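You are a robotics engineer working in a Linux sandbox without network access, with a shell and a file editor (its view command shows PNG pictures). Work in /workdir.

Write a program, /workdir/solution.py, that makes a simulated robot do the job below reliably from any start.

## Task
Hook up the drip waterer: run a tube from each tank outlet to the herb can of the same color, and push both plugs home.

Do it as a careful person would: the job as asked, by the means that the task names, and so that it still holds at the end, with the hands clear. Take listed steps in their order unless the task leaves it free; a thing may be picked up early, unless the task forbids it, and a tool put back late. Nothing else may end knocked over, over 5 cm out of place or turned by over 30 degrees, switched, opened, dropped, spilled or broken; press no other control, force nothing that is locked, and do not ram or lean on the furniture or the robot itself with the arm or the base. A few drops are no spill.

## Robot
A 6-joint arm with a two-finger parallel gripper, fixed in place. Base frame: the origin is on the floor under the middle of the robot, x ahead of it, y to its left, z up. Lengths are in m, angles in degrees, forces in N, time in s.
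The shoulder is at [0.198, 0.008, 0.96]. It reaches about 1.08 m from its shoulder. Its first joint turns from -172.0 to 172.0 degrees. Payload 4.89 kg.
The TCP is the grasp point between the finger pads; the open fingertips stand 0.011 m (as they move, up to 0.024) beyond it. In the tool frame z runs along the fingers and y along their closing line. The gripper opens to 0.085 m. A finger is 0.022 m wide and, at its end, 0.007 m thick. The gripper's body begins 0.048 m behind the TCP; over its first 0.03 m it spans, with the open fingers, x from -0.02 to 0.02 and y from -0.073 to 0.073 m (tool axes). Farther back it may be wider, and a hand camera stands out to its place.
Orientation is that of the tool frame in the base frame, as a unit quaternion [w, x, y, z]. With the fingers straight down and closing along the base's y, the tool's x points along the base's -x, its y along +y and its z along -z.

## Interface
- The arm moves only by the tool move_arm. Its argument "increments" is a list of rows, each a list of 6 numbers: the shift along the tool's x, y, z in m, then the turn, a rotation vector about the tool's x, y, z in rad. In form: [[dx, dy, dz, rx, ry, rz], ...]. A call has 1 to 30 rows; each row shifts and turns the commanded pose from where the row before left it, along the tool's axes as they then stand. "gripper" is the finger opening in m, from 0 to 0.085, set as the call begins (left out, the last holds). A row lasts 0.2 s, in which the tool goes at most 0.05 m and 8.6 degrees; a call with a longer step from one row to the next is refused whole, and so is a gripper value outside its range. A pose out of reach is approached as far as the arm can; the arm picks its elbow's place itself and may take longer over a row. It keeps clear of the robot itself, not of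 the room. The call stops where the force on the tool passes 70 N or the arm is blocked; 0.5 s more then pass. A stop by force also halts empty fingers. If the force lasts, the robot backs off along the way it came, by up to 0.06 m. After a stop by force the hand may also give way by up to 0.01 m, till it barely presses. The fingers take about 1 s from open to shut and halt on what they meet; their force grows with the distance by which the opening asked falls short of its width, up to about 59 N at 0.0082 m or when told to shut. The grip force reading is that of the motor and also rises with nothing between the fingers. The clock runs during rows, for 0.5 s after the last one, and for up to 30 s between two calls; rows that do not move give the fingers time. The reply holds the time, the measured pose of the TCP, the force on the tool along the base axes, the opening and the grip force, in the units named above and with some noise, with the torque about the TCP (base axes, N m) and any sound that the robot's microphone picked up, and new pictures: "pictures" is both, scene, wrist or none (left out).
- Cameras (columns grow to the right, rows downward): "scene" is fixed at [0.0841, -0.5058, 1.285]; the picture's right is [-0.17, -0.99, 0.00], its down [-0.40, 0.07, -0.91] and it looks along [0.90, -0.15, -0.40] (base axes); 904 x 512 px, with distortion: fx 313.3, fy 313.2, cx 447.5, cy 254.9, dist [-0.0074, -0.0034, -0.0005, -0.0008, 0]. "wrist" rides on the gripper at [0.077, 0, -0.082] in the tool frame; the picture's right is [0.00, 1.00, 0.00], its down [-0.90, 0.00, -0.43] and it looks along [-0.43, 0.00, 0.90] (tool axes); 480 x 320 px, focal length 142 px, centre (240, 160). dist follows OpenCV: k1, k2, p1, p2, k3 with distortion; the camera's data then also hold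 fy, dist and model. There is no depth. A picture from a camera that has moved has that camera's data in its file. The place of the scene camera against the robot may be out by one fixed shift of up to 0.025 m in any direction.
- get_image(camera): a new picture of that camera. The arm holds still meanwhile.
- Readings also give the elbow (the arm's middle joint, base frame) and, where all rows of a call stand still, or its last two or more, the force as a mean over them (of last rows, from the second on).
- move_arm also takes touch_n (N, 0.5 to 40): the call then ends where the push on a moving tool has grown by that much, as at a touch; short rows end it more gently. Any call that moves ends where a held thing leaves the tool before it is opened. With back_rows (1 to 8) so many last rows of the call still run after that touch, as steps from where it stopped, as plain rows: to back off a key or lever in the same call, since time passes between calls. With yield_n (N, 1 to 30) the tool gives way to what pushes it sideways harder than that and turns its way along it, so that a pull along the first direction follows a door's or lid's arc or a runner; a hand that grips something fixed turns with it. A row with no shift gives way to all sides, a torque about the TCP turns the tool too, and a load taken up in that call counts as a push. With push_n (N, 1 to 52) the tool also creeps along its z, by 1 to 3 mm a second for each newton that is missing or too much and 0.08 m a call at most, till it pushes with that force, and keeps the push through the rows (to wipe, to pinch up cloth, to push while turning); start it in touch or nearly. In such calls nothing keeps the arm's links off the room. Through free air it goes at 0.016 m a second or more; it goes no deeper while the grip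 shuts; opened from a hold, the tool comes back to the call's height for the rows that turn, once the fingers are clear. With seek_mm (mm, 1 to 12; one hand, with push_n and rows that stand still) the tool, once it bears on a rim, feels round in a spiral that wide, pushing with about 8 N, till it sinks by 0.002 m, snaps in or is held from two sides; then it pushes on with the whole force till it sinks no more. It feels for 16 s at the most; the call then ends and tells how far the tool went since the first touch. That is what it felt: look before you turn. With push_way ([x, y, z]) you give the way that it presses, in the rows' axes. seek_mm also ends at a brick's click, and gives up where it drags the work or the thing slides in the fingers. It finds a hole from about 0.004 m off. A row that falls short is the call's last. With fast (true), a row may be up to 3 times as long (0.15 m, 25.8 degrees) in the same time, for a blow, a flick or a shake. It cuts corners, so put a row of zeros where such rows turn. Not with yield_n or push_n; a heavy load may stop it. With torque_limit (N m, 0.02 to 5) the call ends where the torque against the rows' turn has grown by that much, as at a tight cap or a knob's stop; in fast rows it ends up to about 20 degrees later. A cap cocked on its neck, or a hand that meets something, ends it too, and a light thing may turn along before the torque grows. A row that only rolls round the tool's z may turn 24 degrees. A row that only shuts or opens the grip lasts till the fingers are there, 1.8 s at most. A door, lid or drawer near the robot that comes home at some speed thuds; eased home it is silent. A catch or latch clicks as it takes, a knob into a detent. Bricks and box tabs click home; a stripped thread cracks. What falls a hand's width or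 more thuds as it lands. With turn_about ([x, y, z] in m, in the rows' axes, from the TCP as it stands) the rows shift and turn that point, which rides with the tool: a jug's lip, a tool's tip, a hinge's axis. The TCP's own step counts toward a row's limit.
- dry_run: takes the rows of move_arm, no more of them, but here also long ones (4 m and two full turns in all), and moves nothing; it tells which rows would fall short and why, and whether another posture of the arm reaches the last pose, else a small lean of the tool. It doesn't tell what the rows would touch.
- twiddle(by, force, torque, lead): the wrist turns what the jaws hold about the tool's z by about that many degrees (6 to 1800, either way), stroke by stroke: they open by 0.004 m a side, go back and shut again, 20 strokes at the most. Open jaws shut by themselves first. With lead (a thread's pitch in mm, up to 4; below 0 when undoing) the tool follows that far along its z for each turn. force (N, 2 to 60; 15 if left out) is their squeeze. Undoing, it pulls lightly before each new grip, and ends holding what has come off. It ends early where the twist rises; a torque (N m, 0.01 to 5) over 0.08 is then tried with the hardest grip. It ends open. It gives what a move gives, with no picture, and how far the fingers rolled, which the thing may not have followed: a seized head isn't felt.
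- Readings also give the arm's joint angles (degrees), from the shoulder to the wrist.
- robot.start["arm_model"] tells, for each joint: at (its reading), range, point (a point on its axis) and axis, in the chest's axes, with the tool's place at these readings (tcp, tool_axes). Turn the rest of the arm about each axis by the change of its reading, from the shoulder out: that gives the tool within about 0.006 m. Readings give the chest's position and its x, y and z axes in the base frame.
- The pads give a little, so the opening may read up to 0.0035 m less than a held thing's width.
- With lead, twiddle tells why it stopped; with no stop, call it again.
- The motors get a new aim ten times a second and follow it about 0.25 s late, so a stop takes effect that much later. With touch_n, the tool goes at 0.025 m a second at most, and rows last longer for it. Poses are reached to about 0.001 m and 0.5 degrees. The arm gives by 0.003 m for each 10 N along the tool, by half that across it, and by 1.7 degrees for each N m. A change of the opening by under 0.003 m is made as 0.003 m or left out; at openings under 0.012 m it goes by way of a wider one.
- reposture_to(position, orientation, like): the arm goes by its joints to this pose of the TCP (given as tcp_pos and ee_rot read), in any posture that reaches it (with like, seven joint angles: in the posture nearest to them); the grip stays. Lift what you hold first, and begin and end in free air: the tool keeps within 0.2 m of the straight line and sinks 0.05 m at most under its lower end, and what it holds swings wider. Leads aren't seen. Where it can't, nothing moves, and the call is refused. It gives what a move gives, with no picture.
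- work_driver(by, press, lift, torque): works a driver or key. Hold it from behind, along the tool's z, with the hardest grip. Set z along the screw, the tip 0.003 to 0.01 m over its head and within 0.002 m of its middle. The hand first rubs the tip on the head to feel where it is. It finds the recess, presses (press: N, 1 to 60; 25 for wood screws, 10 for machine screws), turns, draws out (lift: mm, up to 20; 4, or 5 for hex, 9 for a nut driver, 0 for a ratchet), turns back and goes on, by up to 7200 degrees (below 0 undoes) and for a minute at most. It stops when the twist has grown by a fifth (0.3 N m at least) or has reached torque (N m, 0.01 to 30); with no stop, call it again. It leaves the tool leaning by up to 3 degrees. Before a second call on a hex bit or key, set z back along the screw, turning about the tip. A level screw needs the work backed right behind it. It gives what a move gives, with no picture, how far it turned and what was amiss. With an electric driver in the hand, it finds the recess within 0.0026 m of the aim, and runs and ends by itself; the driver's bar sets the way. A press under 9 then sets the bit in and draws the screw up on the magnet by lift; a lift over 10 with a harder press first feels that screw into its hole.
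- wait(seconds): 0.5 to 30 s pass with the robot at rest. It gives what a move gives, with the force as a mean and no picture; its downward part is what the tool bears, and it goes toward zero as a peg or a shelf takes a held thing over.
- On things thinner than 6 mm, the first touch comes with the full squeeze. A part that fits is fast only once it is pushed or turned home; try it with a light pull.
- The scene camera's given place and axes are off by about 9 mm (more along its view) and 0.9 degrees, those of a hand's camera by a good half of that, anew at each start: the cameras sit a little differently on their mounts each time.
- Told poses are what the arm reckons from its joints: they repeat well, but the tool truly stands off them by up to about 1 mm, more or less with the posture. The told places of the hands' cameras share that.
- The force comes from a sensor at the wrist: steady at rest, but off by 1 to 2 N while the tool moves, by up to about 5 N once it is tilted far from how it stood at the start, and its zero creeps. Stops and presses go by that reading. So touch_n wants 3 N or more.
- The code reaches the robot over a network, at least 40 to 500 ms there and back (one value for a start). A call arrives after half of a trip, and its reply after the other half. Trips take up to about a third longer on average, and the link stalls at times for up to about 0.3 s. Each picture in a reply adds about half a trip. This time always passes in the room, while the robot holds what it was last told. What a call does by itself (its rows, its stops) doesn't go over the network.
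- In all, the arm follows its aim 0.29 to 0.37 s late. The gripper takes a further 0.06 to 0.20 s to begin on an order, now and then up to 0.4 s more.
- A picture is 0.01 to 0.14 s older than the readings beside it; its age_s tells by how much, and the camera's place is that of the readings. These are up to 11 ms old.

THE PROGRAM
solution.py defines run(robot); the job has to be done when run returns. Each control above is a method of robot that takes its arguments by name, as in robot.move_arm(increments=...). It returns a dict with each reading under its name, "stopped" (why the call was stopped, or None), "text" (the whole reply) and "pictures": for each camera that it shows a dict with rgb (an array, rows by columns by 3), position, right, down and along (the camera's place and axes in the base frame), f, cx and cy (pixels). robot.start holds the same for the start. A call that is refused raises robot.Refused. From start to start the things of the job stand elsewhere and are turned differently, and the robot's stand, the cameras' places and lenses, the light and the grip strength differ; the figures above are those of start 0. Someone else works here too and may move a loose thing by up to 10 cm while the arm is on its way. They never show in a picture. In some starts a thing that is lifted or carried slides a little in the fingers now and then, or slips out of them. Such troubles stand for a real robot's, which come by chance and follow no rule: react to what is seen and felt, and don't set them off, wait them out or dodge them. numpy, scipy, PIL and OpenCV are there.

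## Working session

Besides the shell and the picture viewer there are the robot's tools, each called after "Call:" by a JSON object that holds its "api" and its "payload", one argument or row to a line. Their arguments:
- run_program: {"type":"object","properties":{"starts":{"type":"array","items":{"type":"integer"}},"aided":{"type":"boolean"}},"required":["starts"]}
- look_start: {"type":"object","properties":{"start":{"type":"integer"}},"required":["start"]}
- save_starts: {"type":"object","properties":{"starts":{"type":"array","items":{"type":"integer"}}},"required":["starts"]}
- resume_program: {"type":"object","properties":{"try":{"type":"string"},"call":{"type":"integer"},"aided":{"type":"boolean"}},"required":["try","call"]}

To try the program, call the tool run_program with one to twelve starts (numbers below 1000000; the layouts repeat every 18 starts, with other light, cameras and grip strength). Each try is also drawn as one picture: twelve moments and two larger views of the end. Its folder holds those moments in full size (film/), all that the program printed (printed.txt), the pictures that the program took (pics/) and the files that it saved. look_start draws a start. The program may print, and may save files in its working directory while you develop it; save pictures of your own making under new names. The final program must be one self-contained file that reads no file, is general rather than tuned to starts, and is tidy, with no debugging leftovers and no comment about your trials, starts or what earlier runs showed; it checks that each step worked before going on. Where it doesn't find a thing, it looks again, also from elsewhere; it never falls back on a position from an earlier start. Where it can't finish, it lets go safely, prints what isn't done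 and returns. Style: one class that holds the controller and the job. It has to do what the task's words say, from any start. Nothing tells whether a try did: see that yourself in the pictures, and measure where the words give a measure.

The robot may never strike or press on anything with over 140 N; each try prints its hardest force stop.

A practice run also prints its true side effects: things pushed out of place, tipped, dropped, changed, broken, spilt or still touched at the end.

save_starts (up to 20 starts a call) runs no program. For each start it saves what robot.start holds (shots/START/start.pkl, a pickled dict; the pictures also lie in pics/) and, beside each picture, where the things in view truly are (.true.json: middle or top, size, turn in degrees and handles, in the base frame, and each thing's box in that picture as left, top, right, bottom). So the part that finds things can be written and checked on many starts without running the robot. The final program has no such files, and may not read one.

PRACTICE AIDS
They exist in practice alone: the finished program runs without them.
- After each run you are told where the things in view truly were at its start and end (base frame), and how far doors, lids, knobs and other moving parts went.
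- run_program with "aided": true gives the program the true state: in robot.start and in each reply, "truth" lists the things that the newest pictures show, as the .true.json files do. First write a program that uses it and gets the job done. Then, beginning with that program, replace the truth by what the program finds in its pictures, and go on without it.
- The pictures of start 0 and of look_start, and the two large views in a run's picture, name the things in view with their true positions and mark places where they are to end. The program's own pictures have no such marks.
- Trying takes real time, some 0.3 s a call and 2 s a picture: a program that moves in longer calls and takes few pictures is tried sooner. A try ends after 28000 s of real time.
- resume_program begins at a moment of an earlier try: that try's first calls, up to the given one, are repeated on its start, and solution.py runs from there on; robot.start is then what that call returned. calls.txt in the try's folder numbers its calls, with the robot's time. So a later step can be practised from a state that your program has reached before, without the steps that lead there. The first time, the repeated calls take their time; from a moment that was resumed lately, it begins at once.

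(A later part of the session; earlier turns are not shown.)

```bash
cd /workdir && cat dev/parts/00_head.py dev/parts/10_motion.py dev/parts/20_camera.py
```

```text
"""Hooks up the drip waterer: one tube from each herb can to the tank outlet of the same colour.

Places on the waterer are given as (ahead, right, up): from the table top under the middle of the cans' row of
sockets, as seen by someone who faces the sockets. A hand pose is (ahead, right, up, turn, tilt, roll): the middle and
heading of a plug between the fingertips, how far the hand leans back from it, and how far it is rolled about it.
"""
from types import SimpleNamespace as Rec

import cv2
import numpy as np
from scipy import ndimage
from scipy.optimize import least_squares, linear_sum_assignment
from scipy.spatial import cKDTree
from scipy.spatial.distance import cdist
from scipy.spatial.transform import Rotation

rad = np.radians
UP = np.array([0.0, 0.0, 1.0])
STILL = [0.0] * 6
AHEAD, RIGHT, HEIGHT, TURN, TILT, ROLL = range(6)

# The waterer. Sockets 0 to 6 are those of the cans, 7 to 13 those of the tank, each row from left to right.
SOCKETS = 7
PITCH = 0.064
RAIL_HEIGHT, RAIL_HALF = 0.034, 0.232
TANK_RISE, TANK_SETBACK = 0.124, 0.100
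RING_OUTER, RING_INNER, RING_HOLE = 0.0143, 0.0078, 0.003

# The tubes and their plugs.
TUBE_LENGTH, TUBE_RADIUS = 0.345, 0.0025
PLUG_RADIUS = 0.0075
PLUG_HALF, PLUG_NOSE, PLUG_BODY = 0.022, 0.0113, (-0.0142, 0.0108)

# The hand and its ways.
FINGER_HALF, FINGER_THICKNESS, FINGER_REACH = 0.011, 0.007, 0.0235
HOVER, STANDOFF = 0.035, 0.02
TUBE_OPENING = 0.018
HANG = 0.205
AISLE = -0.15

# The map of the table top.
TABLE_LEFT, TABLE_RIGHT = -0.40, 0.45
CELL = 0.0015
MAP_FROM, MAP_TO = np.array([-0.39, -0.51]), np.array([0.16, 0.51])
LEVEL_STEP = 0.003
LEVELS = TUBE_RADIUS + LEVEL_STEP * np.arange(22)

# Tracing tubes: the length of a step, and the cost of leaving a plug without a partner.
STRIDE = 0.004
ALONE = 35


class DripWatererJob:
    def __init__(self, robot):
        self.robot = robot
        self.mount = np.zeros(6)
        self.frame = None
        self.table = None
        self.outlet_of = {}
        self.filled = set()
        self.pose = None
        self.strangers = []
        self.moves_in_a_row = 0
        self.setbacks = []
        self.note(robot.start)
        self.arm = self.measure_arm(robot.start)

    # Geometry

    @staticmethod
    def heading(yaw):
        return np.array([np.cos(yaw), np.sin(yaw), 0.0])

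    @staticmethod
    def unit(turn):
        return np.stack([np.cos(turn), np.sin(turn)], -1)

    @staticmethod
    def wrap(angle):
        return (angle + np.pi) % (2 * np.pi) - np.pi

    def leaning(self, yaw, tilt):
        """The tool's axes when it faces along yaw with the fingertips tilted forward."""
        z = self.heading(yaw) * np.sin(tilt) - UP * np.cos(tilt)
        y = self.heading(yaw + np.pi / 2)
        return np.column_stack([np.cross(y, z), y, z])

    def waterer_axes(self):
        return np.column_stack([self.heading(self.frame[3]), self.heading(self.frame[3] - np.pi / 2), UP])

    def spot(self, ahead, right, up):
        place = np.stack(np.broadcast_arrays(ahead, right, up - RAIL_HEIGHT), -1)
        return self.frame[:3] + place @ self.waterer_axes().T

    def local(self, points):
        return (points - self.frame[:3]) @ self.waterer_axes() + RAIL_HEIGHT * UP

    def sockets(self, frame=None):
        x, y, z, yaw, pitch, setback, rise = self.frame if frame is None else frame
        steps = np.arange(SOCKETS) - SOCKETS // 2
        rail = np.array([x, y, z]) + steps[:, None] * pitch * self.heading(yaw - np.pi / 2)
        return np.concatenate([rail, rail + setback * self.heading(yaw) + rise * UP])

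    def seat(self, socket):
        """Where the middle of a plug is when it is home in this socket."""
        return self.local(self.sockets()[socket]) - [PLUG_NOSE, 0, 0]

    def tool_at(self, pose):
        """The TCP's place and the tool's axes for a hand pose. The fingers clear the table and the socket's face."""
        ahead, right, up, turn, tilt, roll = pose
        yaw = self.frame[3] - turn
        axes = self.leaning(yaw, tilt)
        tip = ((PLUG_NOSE - 0.0045 - FINGER_HALF * np.cos(tilt)) * self.heading(yaw)
               + (0.0015 + FINGER_HALF * np.sin(tilt) - PLUG_RADIUS) * UP)
        rolled = Rotation.from_rotvec(roll * self.heading(yaw)).as_matrix()
        return self.spot(ahead, right, up) + rolled @ (tip - FINGER_REACH * axes[:, 2]), rolled @ axes

    @staticmethod
    def changed(pose, **values):
        pose = np.array(pose, float)
        for name, value in values.items():
            pose[("ahead", "right", "up", "turn", "tilt", "roll").index(name)] = value
        return pose

    # Moving the arm

    def note(self, reply):
        w, x, y, z = reply["ee_rot"]
        self.pos = np.array(reply["tcp_pos"], float)
        self.axes = Rotation.from_quat([x, y, z, w]).as_matrix()
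        self.force = np.array(reply.get("mean force", reply["force"]), float)
        self.gap = reply["finger_gap"]
        return reply

    @staticmethod
    def measure_arm(start):
        model = start["arm_model"]
        point, axis = np.array(model["point"]), np.array(model["axis"])

        def across(a, b):
            return np.linalg.norm(np.cross(point[b] - point[a], axis[1]))

        return Rec(base=start["chest position"] + point[0], length=across(1, 3) + across(3, 4),
                   offset=(point[5] - point[0]) @ axis[1], wrist=abs((point[6] - point[5]) @ axis[5]),
                   hand=(model["tcp"] - point[5]) @ axis[6])

    def posture(self, pos, axes):
        """The first joint's angle for this tool pose, and how much of the arm's length is left to spare."""
        wrist = pos - self.arm.hand * axes[:, 2] - self.arm.base
        pan = np.arctan2(wrist[1], wrist[0]) - np.arcsin(min(self.arm.offset / np.hypot(*wrist[:2]), 1.0))
        normal = self.heading(pan + np.pi / 2)
        link = np.cross(axes[:, 2], normal)
        stretch = wrist - self.arm.offset * normal - self.arm.wrist * link / np.linalg.norm(link)
        return pan, self.arm.length - np.linalg.norm(stretch)

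    def reachable(self, pose, spare=0.012):
        pan, left = self.posture(*self.tool_at(pose))
        return left > spare and abs(self.wrap(self.frame[3] - pan) - pose[TURN]) < rad(160)

    def within_reach(self, pose):
        inward = self.local(self.arm.base)[:2] - pose[:2]
        pose = np.array(pose, float)
        for _ in range(30):
            if self.posture(*self.tool_at(pose))[1] > 0.012:
                break
            pose[:2] += 0.01 * inward / np.linalg.norm(inward)
        return pose

    def run_rows(self, rows, pictures="none", **options):
        while True:
            part, rows = rows[:30], rows[30:]
            reply = self.note(self.robot.move_arm(increments=part, pictures="none" if rows else pictures, **options))
            if reply["stopped"] or not rows:
                return reply

    def rows_through(self, stations, step):
        rows, pos, axes = [], self.pos, self.axes
        for next_pos, next_axes in stations:
            shift, turn = next_pos - pos, Rotation.from_matrix(axes.T @ next_axes).as_rotvec()
            count = max(1, int(np.ceil(max(np.linalg.norm(shift) / step, np.linalg.norm(turn) / rad(8.4)))))
            for i in range(count):
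                facing = axes @ Rotation.from_rotvec(turn * i / count).as_matrix()
                rows.append((np.r_[facing.T @ shift, turn] / count).tolist())
            pos, axes = next_pos, next_axes
        return rows

    def move(self, pos, axes, step=0.04, rest=0, **options):
        return self.run_rows(self.rows_through([(pos, axes)], step) + [STILL] * rest, **options)

    def travel(self, *poses, step=0.03, rest=0, **options):
        """Takes the hand through these poses; after a stop, self.pose is where it got to."""
        path = [self.pose]
        for pose in poses:
            change = pose - path[-1]
            count = int(np.ceil(max(np.linalg.norm(change[:3]) / step, np.linalg.norm(change[3:]) / rad(7), 1e-6)))
            path += list(np.linspace(path[-1], pose, count + 1)[1:])
        stations = [self.tool_at(pose) for pose in path]
        reply = self.run_rows(self.rows_through(stations[1:], 0.048) + [STILL] * rest, **options)
        self.pose = path[-1]
        if reply["stopped"]:
            nearest = np.argmin([np.linalg.norm(pos - self.pos) + 0.05 * np.linalg.norm(axes - self.axes)
                                 for pos, axes in stations])
            self.pose = path[nearest] + np.r_[(self.pos - stations[nearest][0]) @ self.waterer_axes(), 0, 0, 0]
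            self.say("STOPPED", self.pose, self.force, reply["stopped"][:60])
        return reply

    def nudge(self, shift, rows=1, rest=0, **options):
        """Shifts the commanded pose by (ahead, right, up), whatever the load on the hand."""
        row = np.r_[self.axes.T @ self.waterer_axes() @ shift / rows, 0, 0, 0].tolist()
        self.pose = self.pose + np.r_[shift, 0, 0, 0]
        return self.run_rows([row] * rows + [STILL] * rest, **options)

    def set_fingers(self, opening, **options):
        return self.run_rows([STILL] * 4, gripper=opening, **options)

    # Cameras

    def view_of(self, reply, camera="wrist"):
        picture = reply["pictures"][camera]
        axes = Rotation.from_matrix(np.column_stack([picture[name] for name in ("right", "down", "along")]))
        return Rec(rgb=np.float32(picture["rgb"]), told_pos=np.array(picture["position"], float),
                   told_axes=axes.as_matrix(), f=picture["f"], centre=np.array([picture["cx"], picture["cy"]]),
                   on_hand=camera == "wrist")

    def look_from(self, pos, axes):
        return self.view_after(self.move(pos, axes, rest=2, pictures="wrist"))

    def view_after(self, reply):
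        if "wrist" not in reply.get("pictures", {}):
            reply = self.robot.get_image(camera="wrist")
        return self.view_of(reply)

    def camera(self, view, mount=None):
        if not view.on_hand:
            return view.told_pos, view.told_axes
        mount = self.mount if mount is None else mount
        return view.told_pos + view.told_axes @ mount[:3], view.told_axes @ Rotation.from_rotvec(mount[3:6]).as_matrix()

    def project(self, view, points, mount=None):
        pos, axes = self.camera(view, mount)
        local = (points - pos) @ axes
        return view.centre + view.f * local[..., :2] / np.maximum(local[..., 2:], 1e-4)

    def on_level(self, view, pixels, height):
        pos, axes = self.camera(view)
        flat = (np.asarray(pixels, float) - view.centre) / view.f
        ray = np.concatenate([flat, np.ones_like(flat[..., :1])], -1) @ axes.T
        return pos + ray * ((height - pos[2]) / np.minimum(ray[..., 2:], -1e-3))

    def sample(self, view, points, image=None, outside=0.0):
        pixels = np.float32(np.clip(self.project(view, points), -1e4, 1e4))
        return cv2.remap(view.rgb if image is None else image, pixels[..., 0], pixels[..., 1], cv2.INTER_LINEAR,
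                         borderMode=cv2.BORDER_CONSTANT, borderValue=(outside,) * 3)
```

```bash
cd /workdir && cat dev/parts/50_plan.py dev/parts/60_act.py
```

```text
    # Room for the hand

    @staticmethod
    def hand_points(opening):
        """Points on the outside of the hand, in the tool's axes."""
        half = opening / 2
        outline = np.array([(FINGER_REACH, -0.011, 0.011, half + FINGER_THICKNESS), (-0.010, -0.011, 0.011, half + 0.014),
                            (-0.028, -0.018, 0.018, half + 0.032), (-0.060, -0.02, 0.02, 0.066), (-0.068, -0.04, 0.095, 0.05),
                            (-0.100, -0.07, 0.095, 0.045), (-0.140, -0.07, 0.06, 0.045), (-0.240, -0.05, 0.05, 0.05)])
        depths = np.r_[np.arange(FINGER_REACH, -0.07, -0.006), np.arange(-0.07, -0.24, -0.015)]
        front, back, side = (np.interp(-depths, -outline[:, 0], outline[:, k])[:, None, None] for k in (1, 2, 3))
        x = front + (back - front) * np.linspace(0, 1, 4)[:, None]
        y = side * np.linspace(-1, 1, 5)
        return np.stack(np.broadcast_arrays(x, y, depths[:, None, None]), -1).reshape(-1, 3)

    def clearance(self, pose, opening, apart_from=None):
        """How far the hand stays from the waterer and from the plugs that are home."""
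        pos, axes = self.tool_at(pose)
        points = self.local(pos + self.hand_points(opening) @ axes.T)[:, None]
        boxes = [((0, -RAIL_HALF, 0), (0.1, RAIL_HALF, 0.056)), ((0.012, -0.225, 0), (0.1, 0.225, 0.125)),
                 ((TANK_SETBACK, -0.24, 0), (0.22, 0.24, 0.2))]
        boxes += [(self.seat(socket) - [0.03, 0.008, 0.008], self.seat(socket) + [0.01, 0.008, 0.008])
                  for socket in self.filled - {apart_from}]
        low, high = np.moveaxis(np.array(boxes, float), 1, 0)
        return np.linalg.norm(np.maximum(np.maximum(low - points, points - high), 0), axis=-1).min()

    def footprint(self, at, turn, inner, outer, lengthwise):
        across = np.linspace(inner, outer, 5)
        return (at + np.linspace(*lengthwise, 9)[:, None, None] * self.unit(turn)
                + np.r_[-across, across][:, None] * self.unit(turn + np.pi / 2)).reshape(-1, 2)

    def from_plugs(self, points, plugs):
        """How far the nearest of these points is from the skin of these plugs."""
        least = 1.0
        for plug in plugs:
            along, across = (np.abs((points - plug.at) @ self.unit(plug.turn + angle)) for angle in (0, np.pi / 2))
            for half, radius in ((PLUG_NOSE + 0.001, PLUG_RADIUS), (PLUG_HALF, 0.0035)):
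                outside = np.stack([along - half, across - radius])
                least = min(least, (np.linalg.norm(np.maximum(outside, 0), axis=0) + np.minimum(outside.max(0), 0)).min())
        return least

    @staticmethod
    def from_tubes(points, tubes):
        """How far the nearest of these points is from the skin of these tubes, seen from above."""
        return min([cdist(points, tube.line[:, :2]).min() - TUBE_RADIUS for tube in tubes] + [1.0])

    def setbacks_at(self, at):
        return sum(np.linalg.norm(at - place) < 0.012 for place in self.setbacks)

    def under_arcs(self, right, other):
        """Whether tubes that are hooked up stand out from the waterer anywhere between these two places."""
        spans = [sorted(self.seat(s)[RIGHT] for s in (can, outlet)) for can, outlet in self.outlet_of.items() if can in self.filled]
        return any(low - 0.06 < max(right, other) and high + 0.06 > min(right, other) for low, high in spans)

    # Choosing what to take and where to put it

    def finger_room(self, scene, plug):
        """The opening with which the fingers best come down beside a plug, and the risk that they meet something."""
        others = [other for other in scene.loose if other is not plug]
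        overhead = self.from_tubes(plug.at[None], plug.tube.lies_under) < 0.012
        options = []
        for opening in (0.030, 0.026, 0.022):
            ground = self.footprint(plug.at, plug.turn, 0.0105, opening / 2 + FINGER_THICKNESS, (-0.017, 0.008))
            room = self.from_plugs(ground, others)
            crossed = self.from_tubes(ground, [tube for tube in scene.tubes if tube is not plug.tube]) < 0.001
            options.append(((0.030 - opening) * 60 + max(0.003 - room, 0) * 700 + 1.5 * crossed + 3 * overhead, opening))
        return min(options)

    def socket_pose(self, socket, tilt, spare=0.015):
        """The hand's pose with a plug home in this socket, rolled as little as the arm's reach allows."""
        for roll in rad(np.array([0, -8, 8, -16, 16, -24, 24])):
            pose = np.r_[self.seat(socket), 0, tilt, roll]
            if self.reachable(pose, spare):
                return pose
        return None

    def plan_grip(self, scene, plug, socket):
        """The least risky way to take a plug off the table so that the hand can bring it to the socket."""
        risk, opening = self.finger_room(scene, plug)
        risk += 2.5 * self.setbacks_at(plug.at) + 150 * (plug.up - PLUG_RADIUS)
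        best = Rec(risk=np.inf)
        for tilt in rad(np.array([18, 12, 24, 30, 35])):
            end = self.socket_pose(socket, tilt)
            for roll in rad(np.array([0, -6, 6])):
                pose = np.r_[plug.at, plug.up, plug.turn, tilt, roll]
                if end is not None and self.reachable(pose) and (room := self.clearance(pose, opening)) > 0.004:
                    cost = risk + abs(tilt - rad(18)) * 3 + abs(roll) * 6 + max(0.012 - room, 0) * 100 + abs(end[ROLL]) * 2
                    if cost < best.risk:
                        best = Rec(plug=plug, socket=socket, pose=pose, opening=opening, risk=cost)
                    break
        return best

    def plan_starts(self, scene):
        """The ways to begin the next tube, best first. The row of cans fills outward from where it was begun and the
        tubes keep their order from left to right, each one's other plug trailing on the free side."""
        done = [socket for socket in self.filled if socket < SOCKETS]
        sockets = [s for s in range(SOCKETS) if s not in done and (not done or s + 1 in done or s - 1 in done)]
        options = []
        for socket in sockets:
            target = self.seat(socket)[RIGHT]
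            side = np.sign(socket - np.mean(done)) if done else 0
            for plug in scene.loose:
                other = plug.partner or plug
                lag = np.clip(other.at[RIGHT] - target, -0.15, 0.15)
                crowding = max(0.085 - (lag * side if done else abs(lag)), 0)
                rest = [p for p in scene.loose if p.tube is not plug.tube]
                on_left = sum(p.at[RIGHT] < (plug.at[RIGHT] + other.at[RIGHT]) / 2 for p in rest) / 2
                out_of_order = abs(on_left - sum(s not in done for s in range(socket)))
                passed = sum((p.at[RIGHT] - target) * (p.at[RIGHT] - plug.at[RIGHT]) < 0 for p in rest)
                covered = sum(abs(p.at[RIGHT] - target) < 0.05 and p.at[AHEAD] > -0.06 for p in rest)
                outer_plug = (other.at[RIGHT] - plug.at[RIGHT]) * (side or np.sign(lag)) < 0
                cost = (crowding * 40 + out_of_order * 1.2 + passed * 0.6 + covered * 0.8 + abs(plug.at[RIGHT] - target) * 4
                        + plug.doubt + outer_plug * 1.5 + 6 * bool(plug.tube.lies_under)
                        + (0 if done else (socket - SOCKETS // 2) ** 2 * 0.25))
                options.append((cost, socket, plug))
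        starts = []
        for cost, socket, plug in sorted(options, key=lambda option: option[0])[:12]:
            grip = self.plan_grip(scene, plug, socket)
            starts.append(Rec(plug=plug, grip=grip, wish=cost, cost=cost + grip.risk))
        return sorted(starts, key=lambda start: start.cost)

    def plan_hold(self, scene, plug, wish):
        """Where to take a plug's tube: as near the wished distance behind the plug as there is room for the fingers."""
        course = plug.course
        others = [tube for tube in scene.tubes if tube is not plug.tube]
        smooth = ndimage.gaussian_filter1d(course, 1.0, axis=0, mode="nearest")
        best = Rec(risk=np.inf)
        for n in range(4, len(course) - 4):
            at, way = smooth[n, :2], smooth[n - 3] - smooth[n + 3]
            up = PLUG_RADIUS - 0.0005 + max(np.median(course[n - 2:n + 3, 2]) - 0.005, 0)
            rest = [Rec(line=course[np.abs(np.arange(len(course)) - n) > 7])]
            for turn in self.wrap(np.arctan2(way[1], way[0]) + np.array([0, np.pi])):
                ground = self.footprint(at, turn, 0.0, TUBE_OPENING / 2 + FINGER_THICKNESS, (-FINGER_HALF, FINGER_HALF))
                risk = (abs(n * STRIDE - wish) * 30 + max(0.004 - self.from_plugs(ground, scene.loose), 0) * 800
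                        + min(max(0.004 - self.from_tubes(ground, others + rest), 0) * 700, 4) + abs(turn) * 0.2
                        + 3 * (1 - self.read(scene.dark, course[n - 1:n + 2, :2]).mean()) * (up < 0.012)
                        + 40 * (up - PLUG_RADIUS) + 2.5 * self.setbacks_at(at))
                pose = np.r_[at + (FINGER_HALF + 0.0045 - PLUG_NOSE) * self.unit(turn), up, turn, 0, 0]
                if risk < best.risk and self.reachable(pose) and self.clearance(pose, TUBE_OPENING) > 0.006:
                    best = Rec(pose=pose, at=at, behind=PLUG_HALF + n * STRIDE, risk=risk)
        return best

    def free_place(self, scene, plug, wish):
        """A place near the wished one where a plug would lie clear of everything and could be taken again."""
        others = [tube for tube in scene.tubes if tube is not plug.tube]
        mates = [end for end in plug.tube.ends if end is not plug]
        options = []
        for shift in np.mgrid[-0.04:0.041:0.02, -0.09:0.091:0.015].reshape(2, -1).T:
            at = np.clip(wish + shift, [-0.18, -0.34], [-0.07, 0.36])
            ground = self.footprint(at, 0.0, 0.0, 0.028, (-0.025, 0.025))
            cost = (np.linalg.norm(at - wish) * 20 + max(0.012 - self.from_tubes(ground, others), 0) * 150
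                    + sum(max(0.06 - abs(at[RIGHT] - mate.at[RIGHT]), 0) * 60 for mate in mates)
                    + 10 * (not self.reachable(np.r_[at, PLUG_RADIUS, 0, rad(18), 0], 0.03)))
            options.append((cost, tuple(at)))
        return np.array(min(options)[1])

    def free_lane(self, scene, tube):
        """Where a tube would lie straight and clear of the others: the place of its plugs' tips and its heading."""
        ahead, right = self.map_grid()
        taken = np.zeros(ahead.shape, bool)
        for other in scene.tubes:
            if other is not tube:
                taken[tuple(np.clip(np.int32((other.line[:, :2] - MAP_FROM) / CELL), 0, np.array(taken.shape) - 1).T)] = True
        taken |= (right < TABLE_LEFT - 0.01) | (right > TABLE_RIGHT) | ((ahead > 0) & (np.abs(right) < RAIL_HALF + 0.02))
        room = ndimage.distance_transform_edt(~taken) * CELL
        back = np.linspace(0, HANG, 15)[:, None, None]
        aside = np.interp(back, [0, 0.05, HANG], [0.045, 0.045, 0.02]) * np.linspace(-1, 1, 7)[:, None]
        now = tube.line[:, :2].mean(0)
        options = []
        for r in np.arange(TABLE_LEFT + 0.05, TABLE_RIGHT - 0.05, 0.01):
            crowded = self.under_arcs(r, r)
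            for a in (-0.10,) if crowded else (-0.04, -0.07, -0.10):
                for turn in rad(np.arange(-30, 31, 10)):
                    ground = np.array([a, r]) - back * self.unit(turn) + aside * self.unit(turn + np.pi / 2)
                    gaps = self.read(room, ground).min(1)
                    cost = (np.mean(np.maximum(0.025 - gaps, 0)) * 100 + max(0.01 - gaps.min(), 0) * 250 + abs(turn) * 0.8
                            + abs(ground[7, 3, RIGHT] - now[RIGHT]) * 1.5 + crowded * 1.0 + abs(a + 0.06) * 8)
                    options.append((cost, a, r, turn))
        for cost, a, r, turn in sorted(options):
            if self.reachable(np.r_[a, r, HANG, turn, 0, 0], 0.02) and self.reachable(np.r_[a, r, PLUG_RADIUS, turn, rad(18), 0], 0.03):
                return Rec(tips=np.array([a, r]), turn=turn, cost=cost)

    def plan_move(self, scene, tubes):
        """The best way to carry one of these tubes, by its bend, to a free lane."""
        best = Rec(cost=np.inf)
        for tube in tubes:
            if len(tube.ends) == 2 and not any(end is scene.seated for end in tube.ends):
                hold = self.plan_hold(scene, tube.ends[0], len(tube.ends[0].course) * STRIDE / 2)
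                lane = self.free_lane(scene, tube)
                if lane and (cost := hold.risk + lane.cost + 0.7 * len(tube.lies_under)) < best.cost:
                    best = Rec(tube=tube, hold=hold, lane=lane, cost=cost)
        return best

    # Handling plugs and tubes

    def to_aisle(self, up=None):
        """Backs the hand out level from among the tubes, then brings it to this height."""
        back = self.changed(self.pose, ahead=min(self.pose[AHEAD], AISLE))
        self.travel(back, self.changed(back, up=up or back[HEIGHT]))

    def hover_over(self, pose, opening):
        over = self.changed(pose, up=pose[HEIGHT] + HOVER)
        gate = self.within_reach(self.changed(over, ahead=min(over[AHEAD], AISLE)))
        reply = self.travel(self.changed(gate, up=max(self.pose[HEIGHT], gate[HEIGHT])), gate, over, rest=2, gripper=opening,
                            pictures="wrist")
        if reply["stopped"]:
            return None
        view = self.develop(self.view_after(reply))
        self.weigh([view])
        return view

    def lower_to(self, pose, short=0.0025):
        """Lowers the hand till it gets there or touches something; tells whether it came near enough."""
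        self.travel(self.changed(pose, up=pose[HEIGHT] + 0.018))
        self.travel(pose, step=0.005, touch_n=7, rest=1)
        return self.pose[HEIGHT] < pose[HEIGHT] + short

    def let_go(self, opening):
        self.set_fingers(opening)
        self.travel(self.changed(self.pose, up=self.pose[HEIGHT] + HOVER), step=0.015)

    def holds_plug(self):
        return 0.012 < self.gap < 0.017

    def take_plug(self, grip):
        """Picks the plug up, if it still lies where it was seen."""
        plug, pose = grip.plug, grip.pose
        self.say("pick", plug.at, plug.up, np.degrees(pose[3:]), grip.opening, grip.risk)
        view = self.hover_over(pose, grip.opening)
        if view and any(np.linalg.norm(p.at - plug.at) < 0.009 + plug.up - PLUG_RADIUS for p in self.find_plugs([view])):
            if self.lower_to(pose, 0.006):
                self.set_fingers(0.0)
                self.say(" gap", self.gap, self.force)
                if self.holds_plug():
                    self.travel(self.changed(self.pose, up=RAIL_HEIGHT + 0.004), step=0.012, rest=1)
                    if self.holds_plug():
                        return True
            self.let_go(grip.opening)
        self.say("FAILED to take the plug")
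        self.setbacks.append(plug.at)
        return False

    def take_tube(self, hold):
        """Closes the fingers on a tube, if it still lies where it was seen."""
        self.say("hold", hold.pose, hold.behind, hold.risk)
        view = self.hover_over(hold.pose, TUBE_OPENING)
        stretch = hold.at + self.footprint(0, hold.pose[TURN], 0, 0.006, (-0.006, 0.006))
        if view and self.sample(view, self.spot(*stretch.T, hold.pose[HEIGHT] - 0.004)[None], view.dark).max() > 0.4:
            if self.lower_to(hold.pose, 0.004):
                self.set_fingers(0.0)
                self.say(" gap", self.gap)
                if 0.002 < self.gap < 0.0075:
                    return True
            self.let_go(TUBE_OPENING)
        self.say("FAILED to take the tube")
        self.setbacks.append(hold.at)
        return False

    def carry_to(self, socket):
        """Brings the plug in the hand before the socket, over the loose tubes and round the ones that are hooked up."""
        home = self.socket_pose(socket, self.pose[TILT])
        before = self.changed(home, ahead=home[AHEAD] - STANDOFF)
        crowded = self.under_arcs(self.pose[RIGHT], home[RIGHT])
        back = self.changed(self.pose, ahead=min(self.pose[AHEAD], AISLE + 0.015 if crowded else -0.06))
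        if socket < SOCKETS:
            high = 0.085 if abs(home[RIGHT] - back[RIGHT]) > 0.04 else back[HEIGHT]
            way = [back, self.changed(back, up=high), self.changed(home, ahead=back[AHEAD], up=high),
                   self.changed(home, ahead=back[AHEAD], up=back[HEIGHT])]
        else:
            can = next(self.seat(can) for can, outlet in self.outlet_of.items() if outlet == socket)
            right = can[RIGHT] + np.clip(back[RIGHT] - can[RIGHT], -0.07, 0.07)
            way = [back, self.changed(home, ahead=-0.11, right=right, up=0.12, roll=0),
                   self.changed(home, ahead=-0.06, right=right, up=0.19, roll=0),
                   self.changed(home, ahead=0.03, up=0.195), self.changed(before, up=0.18)]
        reply = self.travel(*map(self.within_reach, way), before, step=0.025, rest=1)
        return not reply["stopped"] and self.holds_plug()

    def line_up(self, socket):
        """Looks how the plug sits in the fingers; gives the pose in which it would be home, or None."""
        home = self.socket_pose(socket, self.pose[TILT])
        if home is None:
            return None
        before = self.changed(home, ahead=home[AHEAD] - STANDOFF)
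        view = self.view_after(self.travel(before, rest=2, pictures="wrist"))
        seen = self.measure_plug(view, before[:3], rad(np.arange(-40, 41, 2)))
        self.say(" before", socket, self.gap, seen.score, np.degrees(seen.pitch), seen.offset * 1e3)
        if not self.holds_plug() or seen.score < 0.55:
            return None
        if abs(seen.pitch) < rad(7) and abs(seen.offset) < 0.003:
            return home
        along = np.clip(seen.offset, -0.002, 0.002) * seen.way[AHEAD]
        shift = np.array([along, 0, (seen.offset - along * seen.way[AHEAD]) / seen.way[HEIGHT]])
        pos, axes = self.tool_at(home)
        in_hand = (self.spot(*(home[:3] + shift)) - pos) @ axes
        home = self.socket_pose(socket, home[TILT] - seen.pitch * (abs(seen.pitch) > rad(5)))
        if home is None or not rad(-5) < home[TILT] < rad(50):
            return None
        pos, axes = self.tool_at(home)
        home[:3] += self.seat(socket) - self.local(pos + axes @ in_hand)
        self.say(" corrected", home[:3] - self.seat(socket), np.degrees(home[TILT]))
        return home if self.clearance(self.changed(home, ahead=home[AHEAD] - 0.002), 0.015, socket) > 0 else None

    def press_home(self, home, seek):
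        """Pushes the plug in, a little harder each time, till it snaps. With seek it first feels for the hole."""
        home_pos, _ = self.tool_at(home)
        self.travel(self.changed(home, ahead=home[AHEAD] - 0.013), step=0.005, rest=2)
        idle = self.force
        if seek:
            reply = self.run_rows([STILL] * 10, push_n=10, push_way=(self.axes.T @ self.heading(self.frame[3])).tolist(), seek_mm=6)
            self.pose = home + np.r_[(self.pos - home_pos) @ self.waterer_axes(), 0, 0, 0]
        else:
            reply = self.nudge([0.012, 0, 0], rows=4, rest=2)
        while True:
            load, depth = (self.force - idle) @ self.waterer_axes(), (self.pos - home_pos) @ self.heading(self.frame[3])
            snapped = "snap" in (reply.get("heard") or "")
            self.say("  push", -load[AHEAD], depth * 1e3, load, reply.get("heard"), self.gap, seek and reply["stopped"])
            on_the_face = depth < -0.005 and -load[AHEAD] > 12
            if snapped or on_the_face or -load[AHEAD] > 48 or depth > 0.009:
                break
            reply = self.nudge([0.004, *np.clip(load[1:] * 0.0002, -0.001, 0.001)], rows=2, rest=2)
        self.nudge([home[AHEAD] + depth - self.pose[AHEAD], 0, 0], rows=3, rest=1)
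        return snapped

    def plug_in(self, scene, grip):
        """Takes a plug off the table and pushes it home. If that fails it is laid back on the table."""
        if not self.take_plug(grip):
            return False
        if self.carry_to(grip.socket):
            for seek in (False, True, True):
                home = self.line_up(grip.socket)
                if home is None:
                    break
                if self.press_home(home, seek):
                    self.filled.add(grip.socket)
                    self.let_go(0.025)
                    return True
                self.travel(self.changed(self.pose, ahead=home[AHEAD] - STANDOFF), step=0.005)
        self.say("FAILED to plug in", grip.socket)
        if self.gap > 0.003:
            self.lay_down(self.free_place(scene, grip.plug, grip.plug.at))
        return False

    def lay_down(self, at):
        self.travel(self.changed(self.pose, up=self.pose[HEIGHT] + HOVER * (self.pose[HEIGHT] > 0.1)))
        self.to_aisle()
        pose = np.r_[at, PLUG_RADIUS + 0.001, 0, self.pose[TILT], 0]
        over = self.changed(pose, up=RAIL_HEIGHT + 0.004)
        self.travel(self.within_reach(self.changed(over, ahead=AISLE)), over)
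        self.lower_to(pose)
        self.let_go(0.026)

    def take_seated_plug(self, socket, out=0.0):
        """Closes the fingers on the plug in a socket, which stands out by this much; gives the hand's pose at home."""
        home = next(pose for tilt in (18, 24, 30, 35) if (pose := self.socket_pose(socket, rad(tilt))) is not None)
        pose = self.changed(home, ahead=home[AHEAD] - out)
        if self.hover_over(pose, 0.028) and self.lower_to(pose):
            self.set_fingers(0.0)
            if self.holds_plug():
                return home
        self.let_go(0.028)
        return None

    def unplug(self, scene, can):
        """Pulls the plug out of a can's socket and draws its whole tube back onto the open table."""
        self.say("unplug", can)
        home = self.take_seated_plug(can)
        if home is None:
            return
        self.travel(self.changed(home, ahead=home[AHEAD] - 0.04), step=0.004, rest=2)
        if not self.holds_plug():
            self.let_go(0.025)
            return
        self.filled.discard(can)
        side = self.free_side(home[RIGHT])
        far = self.changed(home, ahead=-0.26, right=np.clip(home[RIGHT] + side * 0.12, -0.3, 0.3), up=0.08, roll=0)
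        self.travel(self.changed(far, ahead=AISLE, right=home[RIGHT]), self.within_reach(far), step=0.005, touch_n=8)
        self.lay_down(self.free_place(scene, scene.seated, np.array([-0.12, far[RIGHT]])))

    def draw_aside(self, scene, plug, wish):
        """Moves a plug that the fingers can't get at to a free place near the wished one, by its tube."""
        hold = self.plan_hold(scene, plug, 0.02)
        place = self.free_place(scene, plug, wish)
        self.say("drag", plug.at, place)
        if hold.risk > 12 or not self.take_tube(hold):
            return False
        lifted = self.changed(self.pose, up=self.pose[HEIGHT] + 0.012)
        shift = place - plug.at
        back = self.changed(lifted, ahead=max(lifted[AHEAD] + shift[AHEAD], -0.27))
        aside = self.changed(back, right=lifted[RIGHT] + shift[RIGHT] + np.sign(shift[RIGHT]) * 0.2 * hold.behind)
        aside = self.within_reach(aside)
        self.travel(lifted, back, aside, step=0.015)
        self.lower_to(self.changed(aside, up=PLUG_RADIUS + 0.002))
        self.let_go(TUBE_OPENING)
        return True

    def move_tube(self, move):
        """Lifts a tube by its bend till both plugs hang free, and lays it down straight in its lane."""
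        tube, hold, lane = move.tube, move.hold, move.lane
        self.say("move", tube.ends[0].at, tube.ends[1].at, "to", lane)
        if not self.take_tube(hold):
            return False
        start = self.pose
        tips = (tube.line[0, :2] + tube.line[-1, :2]) / 2
        way = tips - tube.line[len(tube.line) // 2, :2]
        heading = np.arctan2(way[1], way[0])
        hang = HANG + abs(hold.behind - PLUG_HALF - len(tube.ends[0].course) * STRIDE / 2)
        tips[AHEAD] = min(tips[AHEAD], -0.12 if self.under_arcs(tips[RIGHT], start[RIGHT]) else -0.04)
        turn = start[TURN] + self.wrap(lane.turn - heading)
        if not self.reachable(np.r_[lane.tips, hang, turn, 0, 0], 0):
            turn -= np.sign(turn) * 2 * np.pi

        def swing(about, heading, turn, angles):
            return [np.r_[about - hang * np.cos(angle) * self.unit(heading), max(hang * np.sin(angle), 0.02), turn, 0, 0]
                    for angle in rad(np.array(angles))]

        rise = swing(tips, heading, start[TURN], (10, 30, 50, 70, 90))
        fall = swing(lane.tips, lane.turn, turn, (90, 75, 60, 45, 30, 15, 0))
        aisle = AISLE if self.under_arcs(tips[RIGHT], lane.tips[RIGHT]) else -0.05
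        across = [self.changed(pose, ahead=min(pose[AHEAD], aisle), up=hang + 0.035) for pose in (rise[-1], fall[0])]
        self.travel(*map(self.within_reach, rise + across + [self.changed(fall[0], up=hang + 0.03)]), step=0.02, rest=5,
                    pictures="scene")
        self.say(" carried", self.gap)
        self.travel(*map(self.within_reach, fall), step=0.02)
        self.lower_to(self.changed(self.pose, up=PLUG_RADIUS + 0.002))
        self.let_go(TUBE_OPENING)
        return True
```

```bash
cd /workdir && cat dev/parts/70_job.py dev/tail_dev.py dev/build.sh dev/ev.sh dev/exp.sh dev/resume.sh dev/view.py
```

```text
    # The job

    def free_side(self, right):
        done = [self.seat(socket)[RIGHT] for socket in self.filled if socket < SOCKETS]
        return 1 if right > np.mean(done or [0]) else -1

    def tidy(self, scene, tubes, limit):
        """Moves one of these tubes to a free lane, if that is easy enough and hasn't been tried too often."""
        move = self.plan_move(scene, tubes)
        if move.cost > limit or self.moves_in_a_row >= 6:
            if tubes: self.say("no move", move.cost)
            return False
        self.moves_in_a_row += 1
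        self.move_tube(move)
        return True

    def start_tube(self):
        """Takes one step toward getting the next tube's first plug into a can's socket."""
        scene = self.look_over_table()
        starts = self.plan_starts(scene)
        if not starts:
            return
        best, wished = starts[0], min(starts, key=lambda start: start.wish)
        if self.tidy(scene, [tube for tube in scene.tubes if tube.lies_on or tube.lies_under], 7):
            return
        if best.grip.risk > 4 or best.cost > wished.wish + 3:
            self.say("wished", wished.plug.at, wished.wish, wished.grip.risk, "best", best.plug.at, best.cost)
            if self.tidy(scene, [wished.plug.tube], 7):
                return
        if best.grip.risk > 4:
            plug = wished.plug
            side = np.sign(plug.at[RIGHT] - plug.partner.at[RIGHT]) if plug.partner else self.free_side(plug.at[RIGHT])
            self.draw_aside(scene, plug, plug.at + [-0.05, side * 0.05])
            return
        self.say("START", best.grip.socket, best.cost)
        self.strangers = best.plug.odds
        if self.plug_in(scene, best.grip):
            self.moves_in_a_row = 0

    def finish_tube(self, can):
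        """Takes one step toward getting the other plug of this can's tube into its tank outlet."""
        scene = self.look_over_table(can)
        plug = scene.seated.partner
        self.say("FINISH", can, plug and plug.at, plug and plug.doubt)
        self.strangers = [(other, 0.6 * odds) for other, odds in scene.seated.odds]
        if plug is None or self.moves_in_a_row > 8:
            self.moves_in_a_row = 0
            self.unplug(scene, can)
            return
        if self.tidy(scene, plug.tube.lies_under, 7):
            return
        grip = self.plan_grip(scene, plug, self.outlet_of[can])
        if grip.risk > 4 or plug.doubt > 0.3:
            self.say(" risk", grip.risk)
            self.moves_in_a_row += 1
            side = np.sign(plug.at[RIGHT] - self.seat(can)[RIGHT]) * (plug.doubt > 0.3) or self.free_side(self.seat(can)[RIGHT])
            self.draw_aside(scene, plug, plug.at + [-0.05, side * 0.05])
        elif self.plug_in(scene, grip):
            self.moves_in_a_row = 0

    def loose_seats(self):
        """Looks at every plug that should be home; gives by how much each one stands out that is not."""
        out = {}
        for row, ahead, up in ((range(SOCKETS), AISLE + 0.03, 0.10), (range(SOCKETS, 2 * SOCKETS), 0.02, 0.23)):
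            self.to_aisle(up)
            seen = {socket: [] for socket in row}
            for right in (-0.16, -0.055, 0.055, 0.16):
                pose = self.within_reach(np.array([ahead, right, up, 0, rad(12), 0]))
                view = self.view_after(self.travel(self.changed(pose, ahead=self.pose[AHEAD]), pose, rest=2, gripper=0.085, pictures="wrist"))
                for socket in row:
                    if abs(self.seat(socket)[RIGHT] - right) < 0.12:
                        fit = self.measure_plug(view, self.seat(socket), [0.0])
                        seen[socket].append((round(float(fit.score), 2), round(fit.offset / fit.way[AHEAD] * 1e3, 1)))
            self.say("seats", seen)
        self.to_aisle()
        return out

    def work(self):
        if self.frame is None:
            self.survey()
        for _ in range(45):
            if len(self.filled) == 2 * SOCKETS:
                self.loose_seats()
                break
            self.checkpoint()
            half_done = [can for can, outlet in self.outlet_of.items() if can in self.filled and outlet not in self.filled]
            if half_done:
                self.finish_tube(half_done[0])
            else:
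                self.start_tube()
        print("filled", sorted(self.filled))

    def say(self, *words):
        with np.printoptions(precision=3, suppress=True, linewidth=220):
            words = [round(float(w), 4) if isinstance(w, (float, np.floating)) else w for w in words]
            text = " ".join(str(w) for w in words).replace("np.float64", "").replace("array", "").replace("\n", "")
        print(f"[{len(getattr(self.robot, 'log', [0])) - 1}]", text, file=open("out.txt", "a"))

    def show(self, scene):
        V = scene.views
        w = sum(v.sharp * (self.lay_flat(v, v.open, 0.003) + 1e-3) for v in V) + 1e-9
        im = sum(self.lay_flat(v, v.rgb, 0.003) * (v.sharp * (self.lay_flat(v, v.open, 0.003) + 1e-3))[..., None] for v in V) / w[..., None]
        im = np.uint8(im[..., ::-1]).copy()
        px = lambda p: np.int32(np.round((np.asarray(p)[..., :2] - MAP_FROM) / CELL * 16))[..., ::-1]
        plugs = ([scene.seated] if scene.seated else []) + scene.loose
        cols = [(0, 255, 0), (255, 0, 0), (0, 255, 255), (255, 0, 255), (255, 255, 0), (0, 128, 255), (255, 255, 255)]
        done = []
        for p in plugs:
            if p.partner is not None and not any(q is p.partner for q in done):
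                cv2.polylines(im, [px(p.course)], False, (0, 0, 255) if p is scene.seated else cols[len(done) % 7], 1, cv2.LINE_AA, 4)
                done.append(p)
        for p in scene.loose:
            cv2.line(im, px(p.at), px(p.at + .022 * self.unit(p.turn)), (0, 0, 255) if p.up < 0.008 else (255, 0, 255), 1 if p.partner else 3, cv2.LINE_AA, 4)
        n = len(getattr(self.robot, 'log', [0])) - 1
        scene.picture = im[::-1][40:355, 25:-25].copy()
        if hasattr(self.robot, 'log'):
            cv2.imwrite(f"map_{n:03d}.png", scene.picture)
            self.say("look", len(scene.loose), "costs", np.round([p.cost for p in done]), "doubt", np.round([p.doubt for p in done], 1), "on", [(round(t.line[:, 1].mean(), 2), round(o.line[:, 1].mean(), 2)) for t in scene.tubes for o in t.lies_on])

    def checkpoint(self):
        n = len(self.robot.log) - 1 + getattr(self, 'first_call', 0)
        state = {k: v for k, v in self.__dict__.items() if k not in ('robot', 'first_call')}
        state['strangers'] = [(Rec(at=p.at, turn=p.turn), o) for p, o in self.strangers]
        pickle.dump(state, open(f'state_{n:03d}.pkl', 'wb'))
        if len(self.robot.log) > getattr(self, 'max_calls', 560): raise RuntimeError('too many calls')


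import pickle, time, traceback


class Logged:
    def __init__(s, robot):
        s.robot = robot; s.start = robot.start; s.Refused = robot.Refused; s.log = [('start', {}, robot.start)]

    def __getattr__(s, name):
        def call(**kw):
            r = getattr(s.robot, name)(**kw); s.log.append((name, kw, r)); return r
        return call


def run(robot):
    L = Logged(robot)
    job = DripWatererJob(L)
    try:
        job.work()
    except Exception:
        job.say(traceback.format_exc().replace("\n", " | ")); print(traceback.format_exc()[-300:])
    finally:
        pickle.dump(L.log, open('log.pkl', 'wb')); pickle.dump((job.mount, job.frame), open('cal.pkl', 'wb'))
#!/bin/bash
cd /workdir && cat dev/parts/*.py dev/tail_dev.py > dev/job.py && python3 -m py_compile dev/job.py && cp dev/job.py solution.py
#!/bin/bash
# short event list of a run dir
grep -E "START|FINISH|move |wished|corrected|drag|FAILED|STOPPED|again \[\]|risk|Error|part|unplug|slid|lost" $1/out.txt | sed -E 's/[()]//g; s/([0-9]\.[0-9]{3})[0-9]+/\1/g; s/ +/ /g' | cut -c1-${2:-90}
#!/bin/bash
# dev/exp.sh rundir expfile : solution.py = job + experiment(job) with the calibration of that run
cd /workdir && cat dev/parts/*.py dev/tail_dev.py > solution.py && cat >> solution.py <<EOT

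def run(robot):
    first = pickle.load(open('/workdir/$1/log.pkl', 'rb'))[0][2]
    robot.start.setdefault('arm_model', first['arm_model'])
    L = Logged(robot)
    job = DripWatererJob(L)
    job.arm = job.measure_arm(first)
    job.mount, job.frame = pickle.load(open('/workdir/$1/cal.pkl', 'rb'))[:2]
    job.table = job.frame[2] - RAIL_HEIGHT
    job.outlet_of = {0:9,1:7,2:11,3:8,4:13,5:10,6:12}
    job.pose = np.r_[job.local(job.pos), 0, rad(4), 0]
    job.pose[:3] += job.local(job.pos) - job.local(job.tool_at(job.pose)[0])
    try:
        experiment(job)
    except Exception:
        print(traceback.format_exc()[-600:])
    finally:
        pickle.dump(L.log, open('log.pkl', 'wb')); pickle.dump((job.mount, job.frame), open('cal.pkl', 'wb'))

def plugs_true(job, reply):
    return [np.r_[job.local(np.array(t['centre'])), t.get('turn', 0), t.get('tilt', 90)] for t in reply.get('truth', []) if t['name'] == 'tube plug']
EOT
cat $2 >> solution.py; python3 -m py_compile solution.py
#!/bin/bash
# dev/resume.sh rundir call [max_calls]: solution.py goes on from the checkpoint of that run
cd /workdir && cat dev/parts/*.py dev/tail_dev.py > solution.py && cat >> solution.py <<EOT

def run(robot):
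    L = Logged(robot)
    job = DripWatererJob.__new__(DripWatererJob)
    job.robot = L
    job.__dict__.update(pickle.load(open('/workdir/$1/state_%03d.pkl' % $2, 'rb')))
    job.first_call = $2; job.max_calls = ${3:-700}
    job.note(robot.start)
    try:
        job.work()
    except Exception:
        job.say(traceback.format_exc().replace("\n", " | ")); print(traceback.format_exc()[-300:])
    finally:
        pickle.dump(L.log, open('log.pkl', 'wb')); pickle.dump((job.mount, job.frame), open('cal.pkl', 'wb'))
EOT
python3 -m py_compile solution.py
import sys, glob, cv2, numpy as np
def sheet(ims,out,cols=3,scale=1.0,labels=None):
    o=[]
    for i,im in enumerate(ims):
        if isinstance(im,str): l=im.split('/')[-1][:-4]; im=cv2.imread(im)
        else: l=str(i)
        if labels: l=labels[i]
        im=cv2.resize(im,None,fx=scale,fy=scale,interpolation=cv2.INTER_CUBIC if scale>1 else cv2.INTER_AREA)
        cv2.putText(im,l,(4,14),0,0.5,(0,255,255),1); o.append(im)
    h=max(i.shape[0] for i in o); w=max(i.shape[1] for i in o)
    rows=(len(o)+cols-1)//cols; S=np.zeros((rows*h,cols*w,3),np.uint8)
    for i,im in enumerate(o): S[i//cols*h:i//cols*h+im.shape[0],i%cols*w:i%cols*w+im.shape[1]]=im
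    cv2.imwrite(out,S)
if __name__=='__main__':
    sheet(sys.argv[3:],'/workdir/tmp/v.png',int(sys.argv[1]),float(sys.argv[2]))
```

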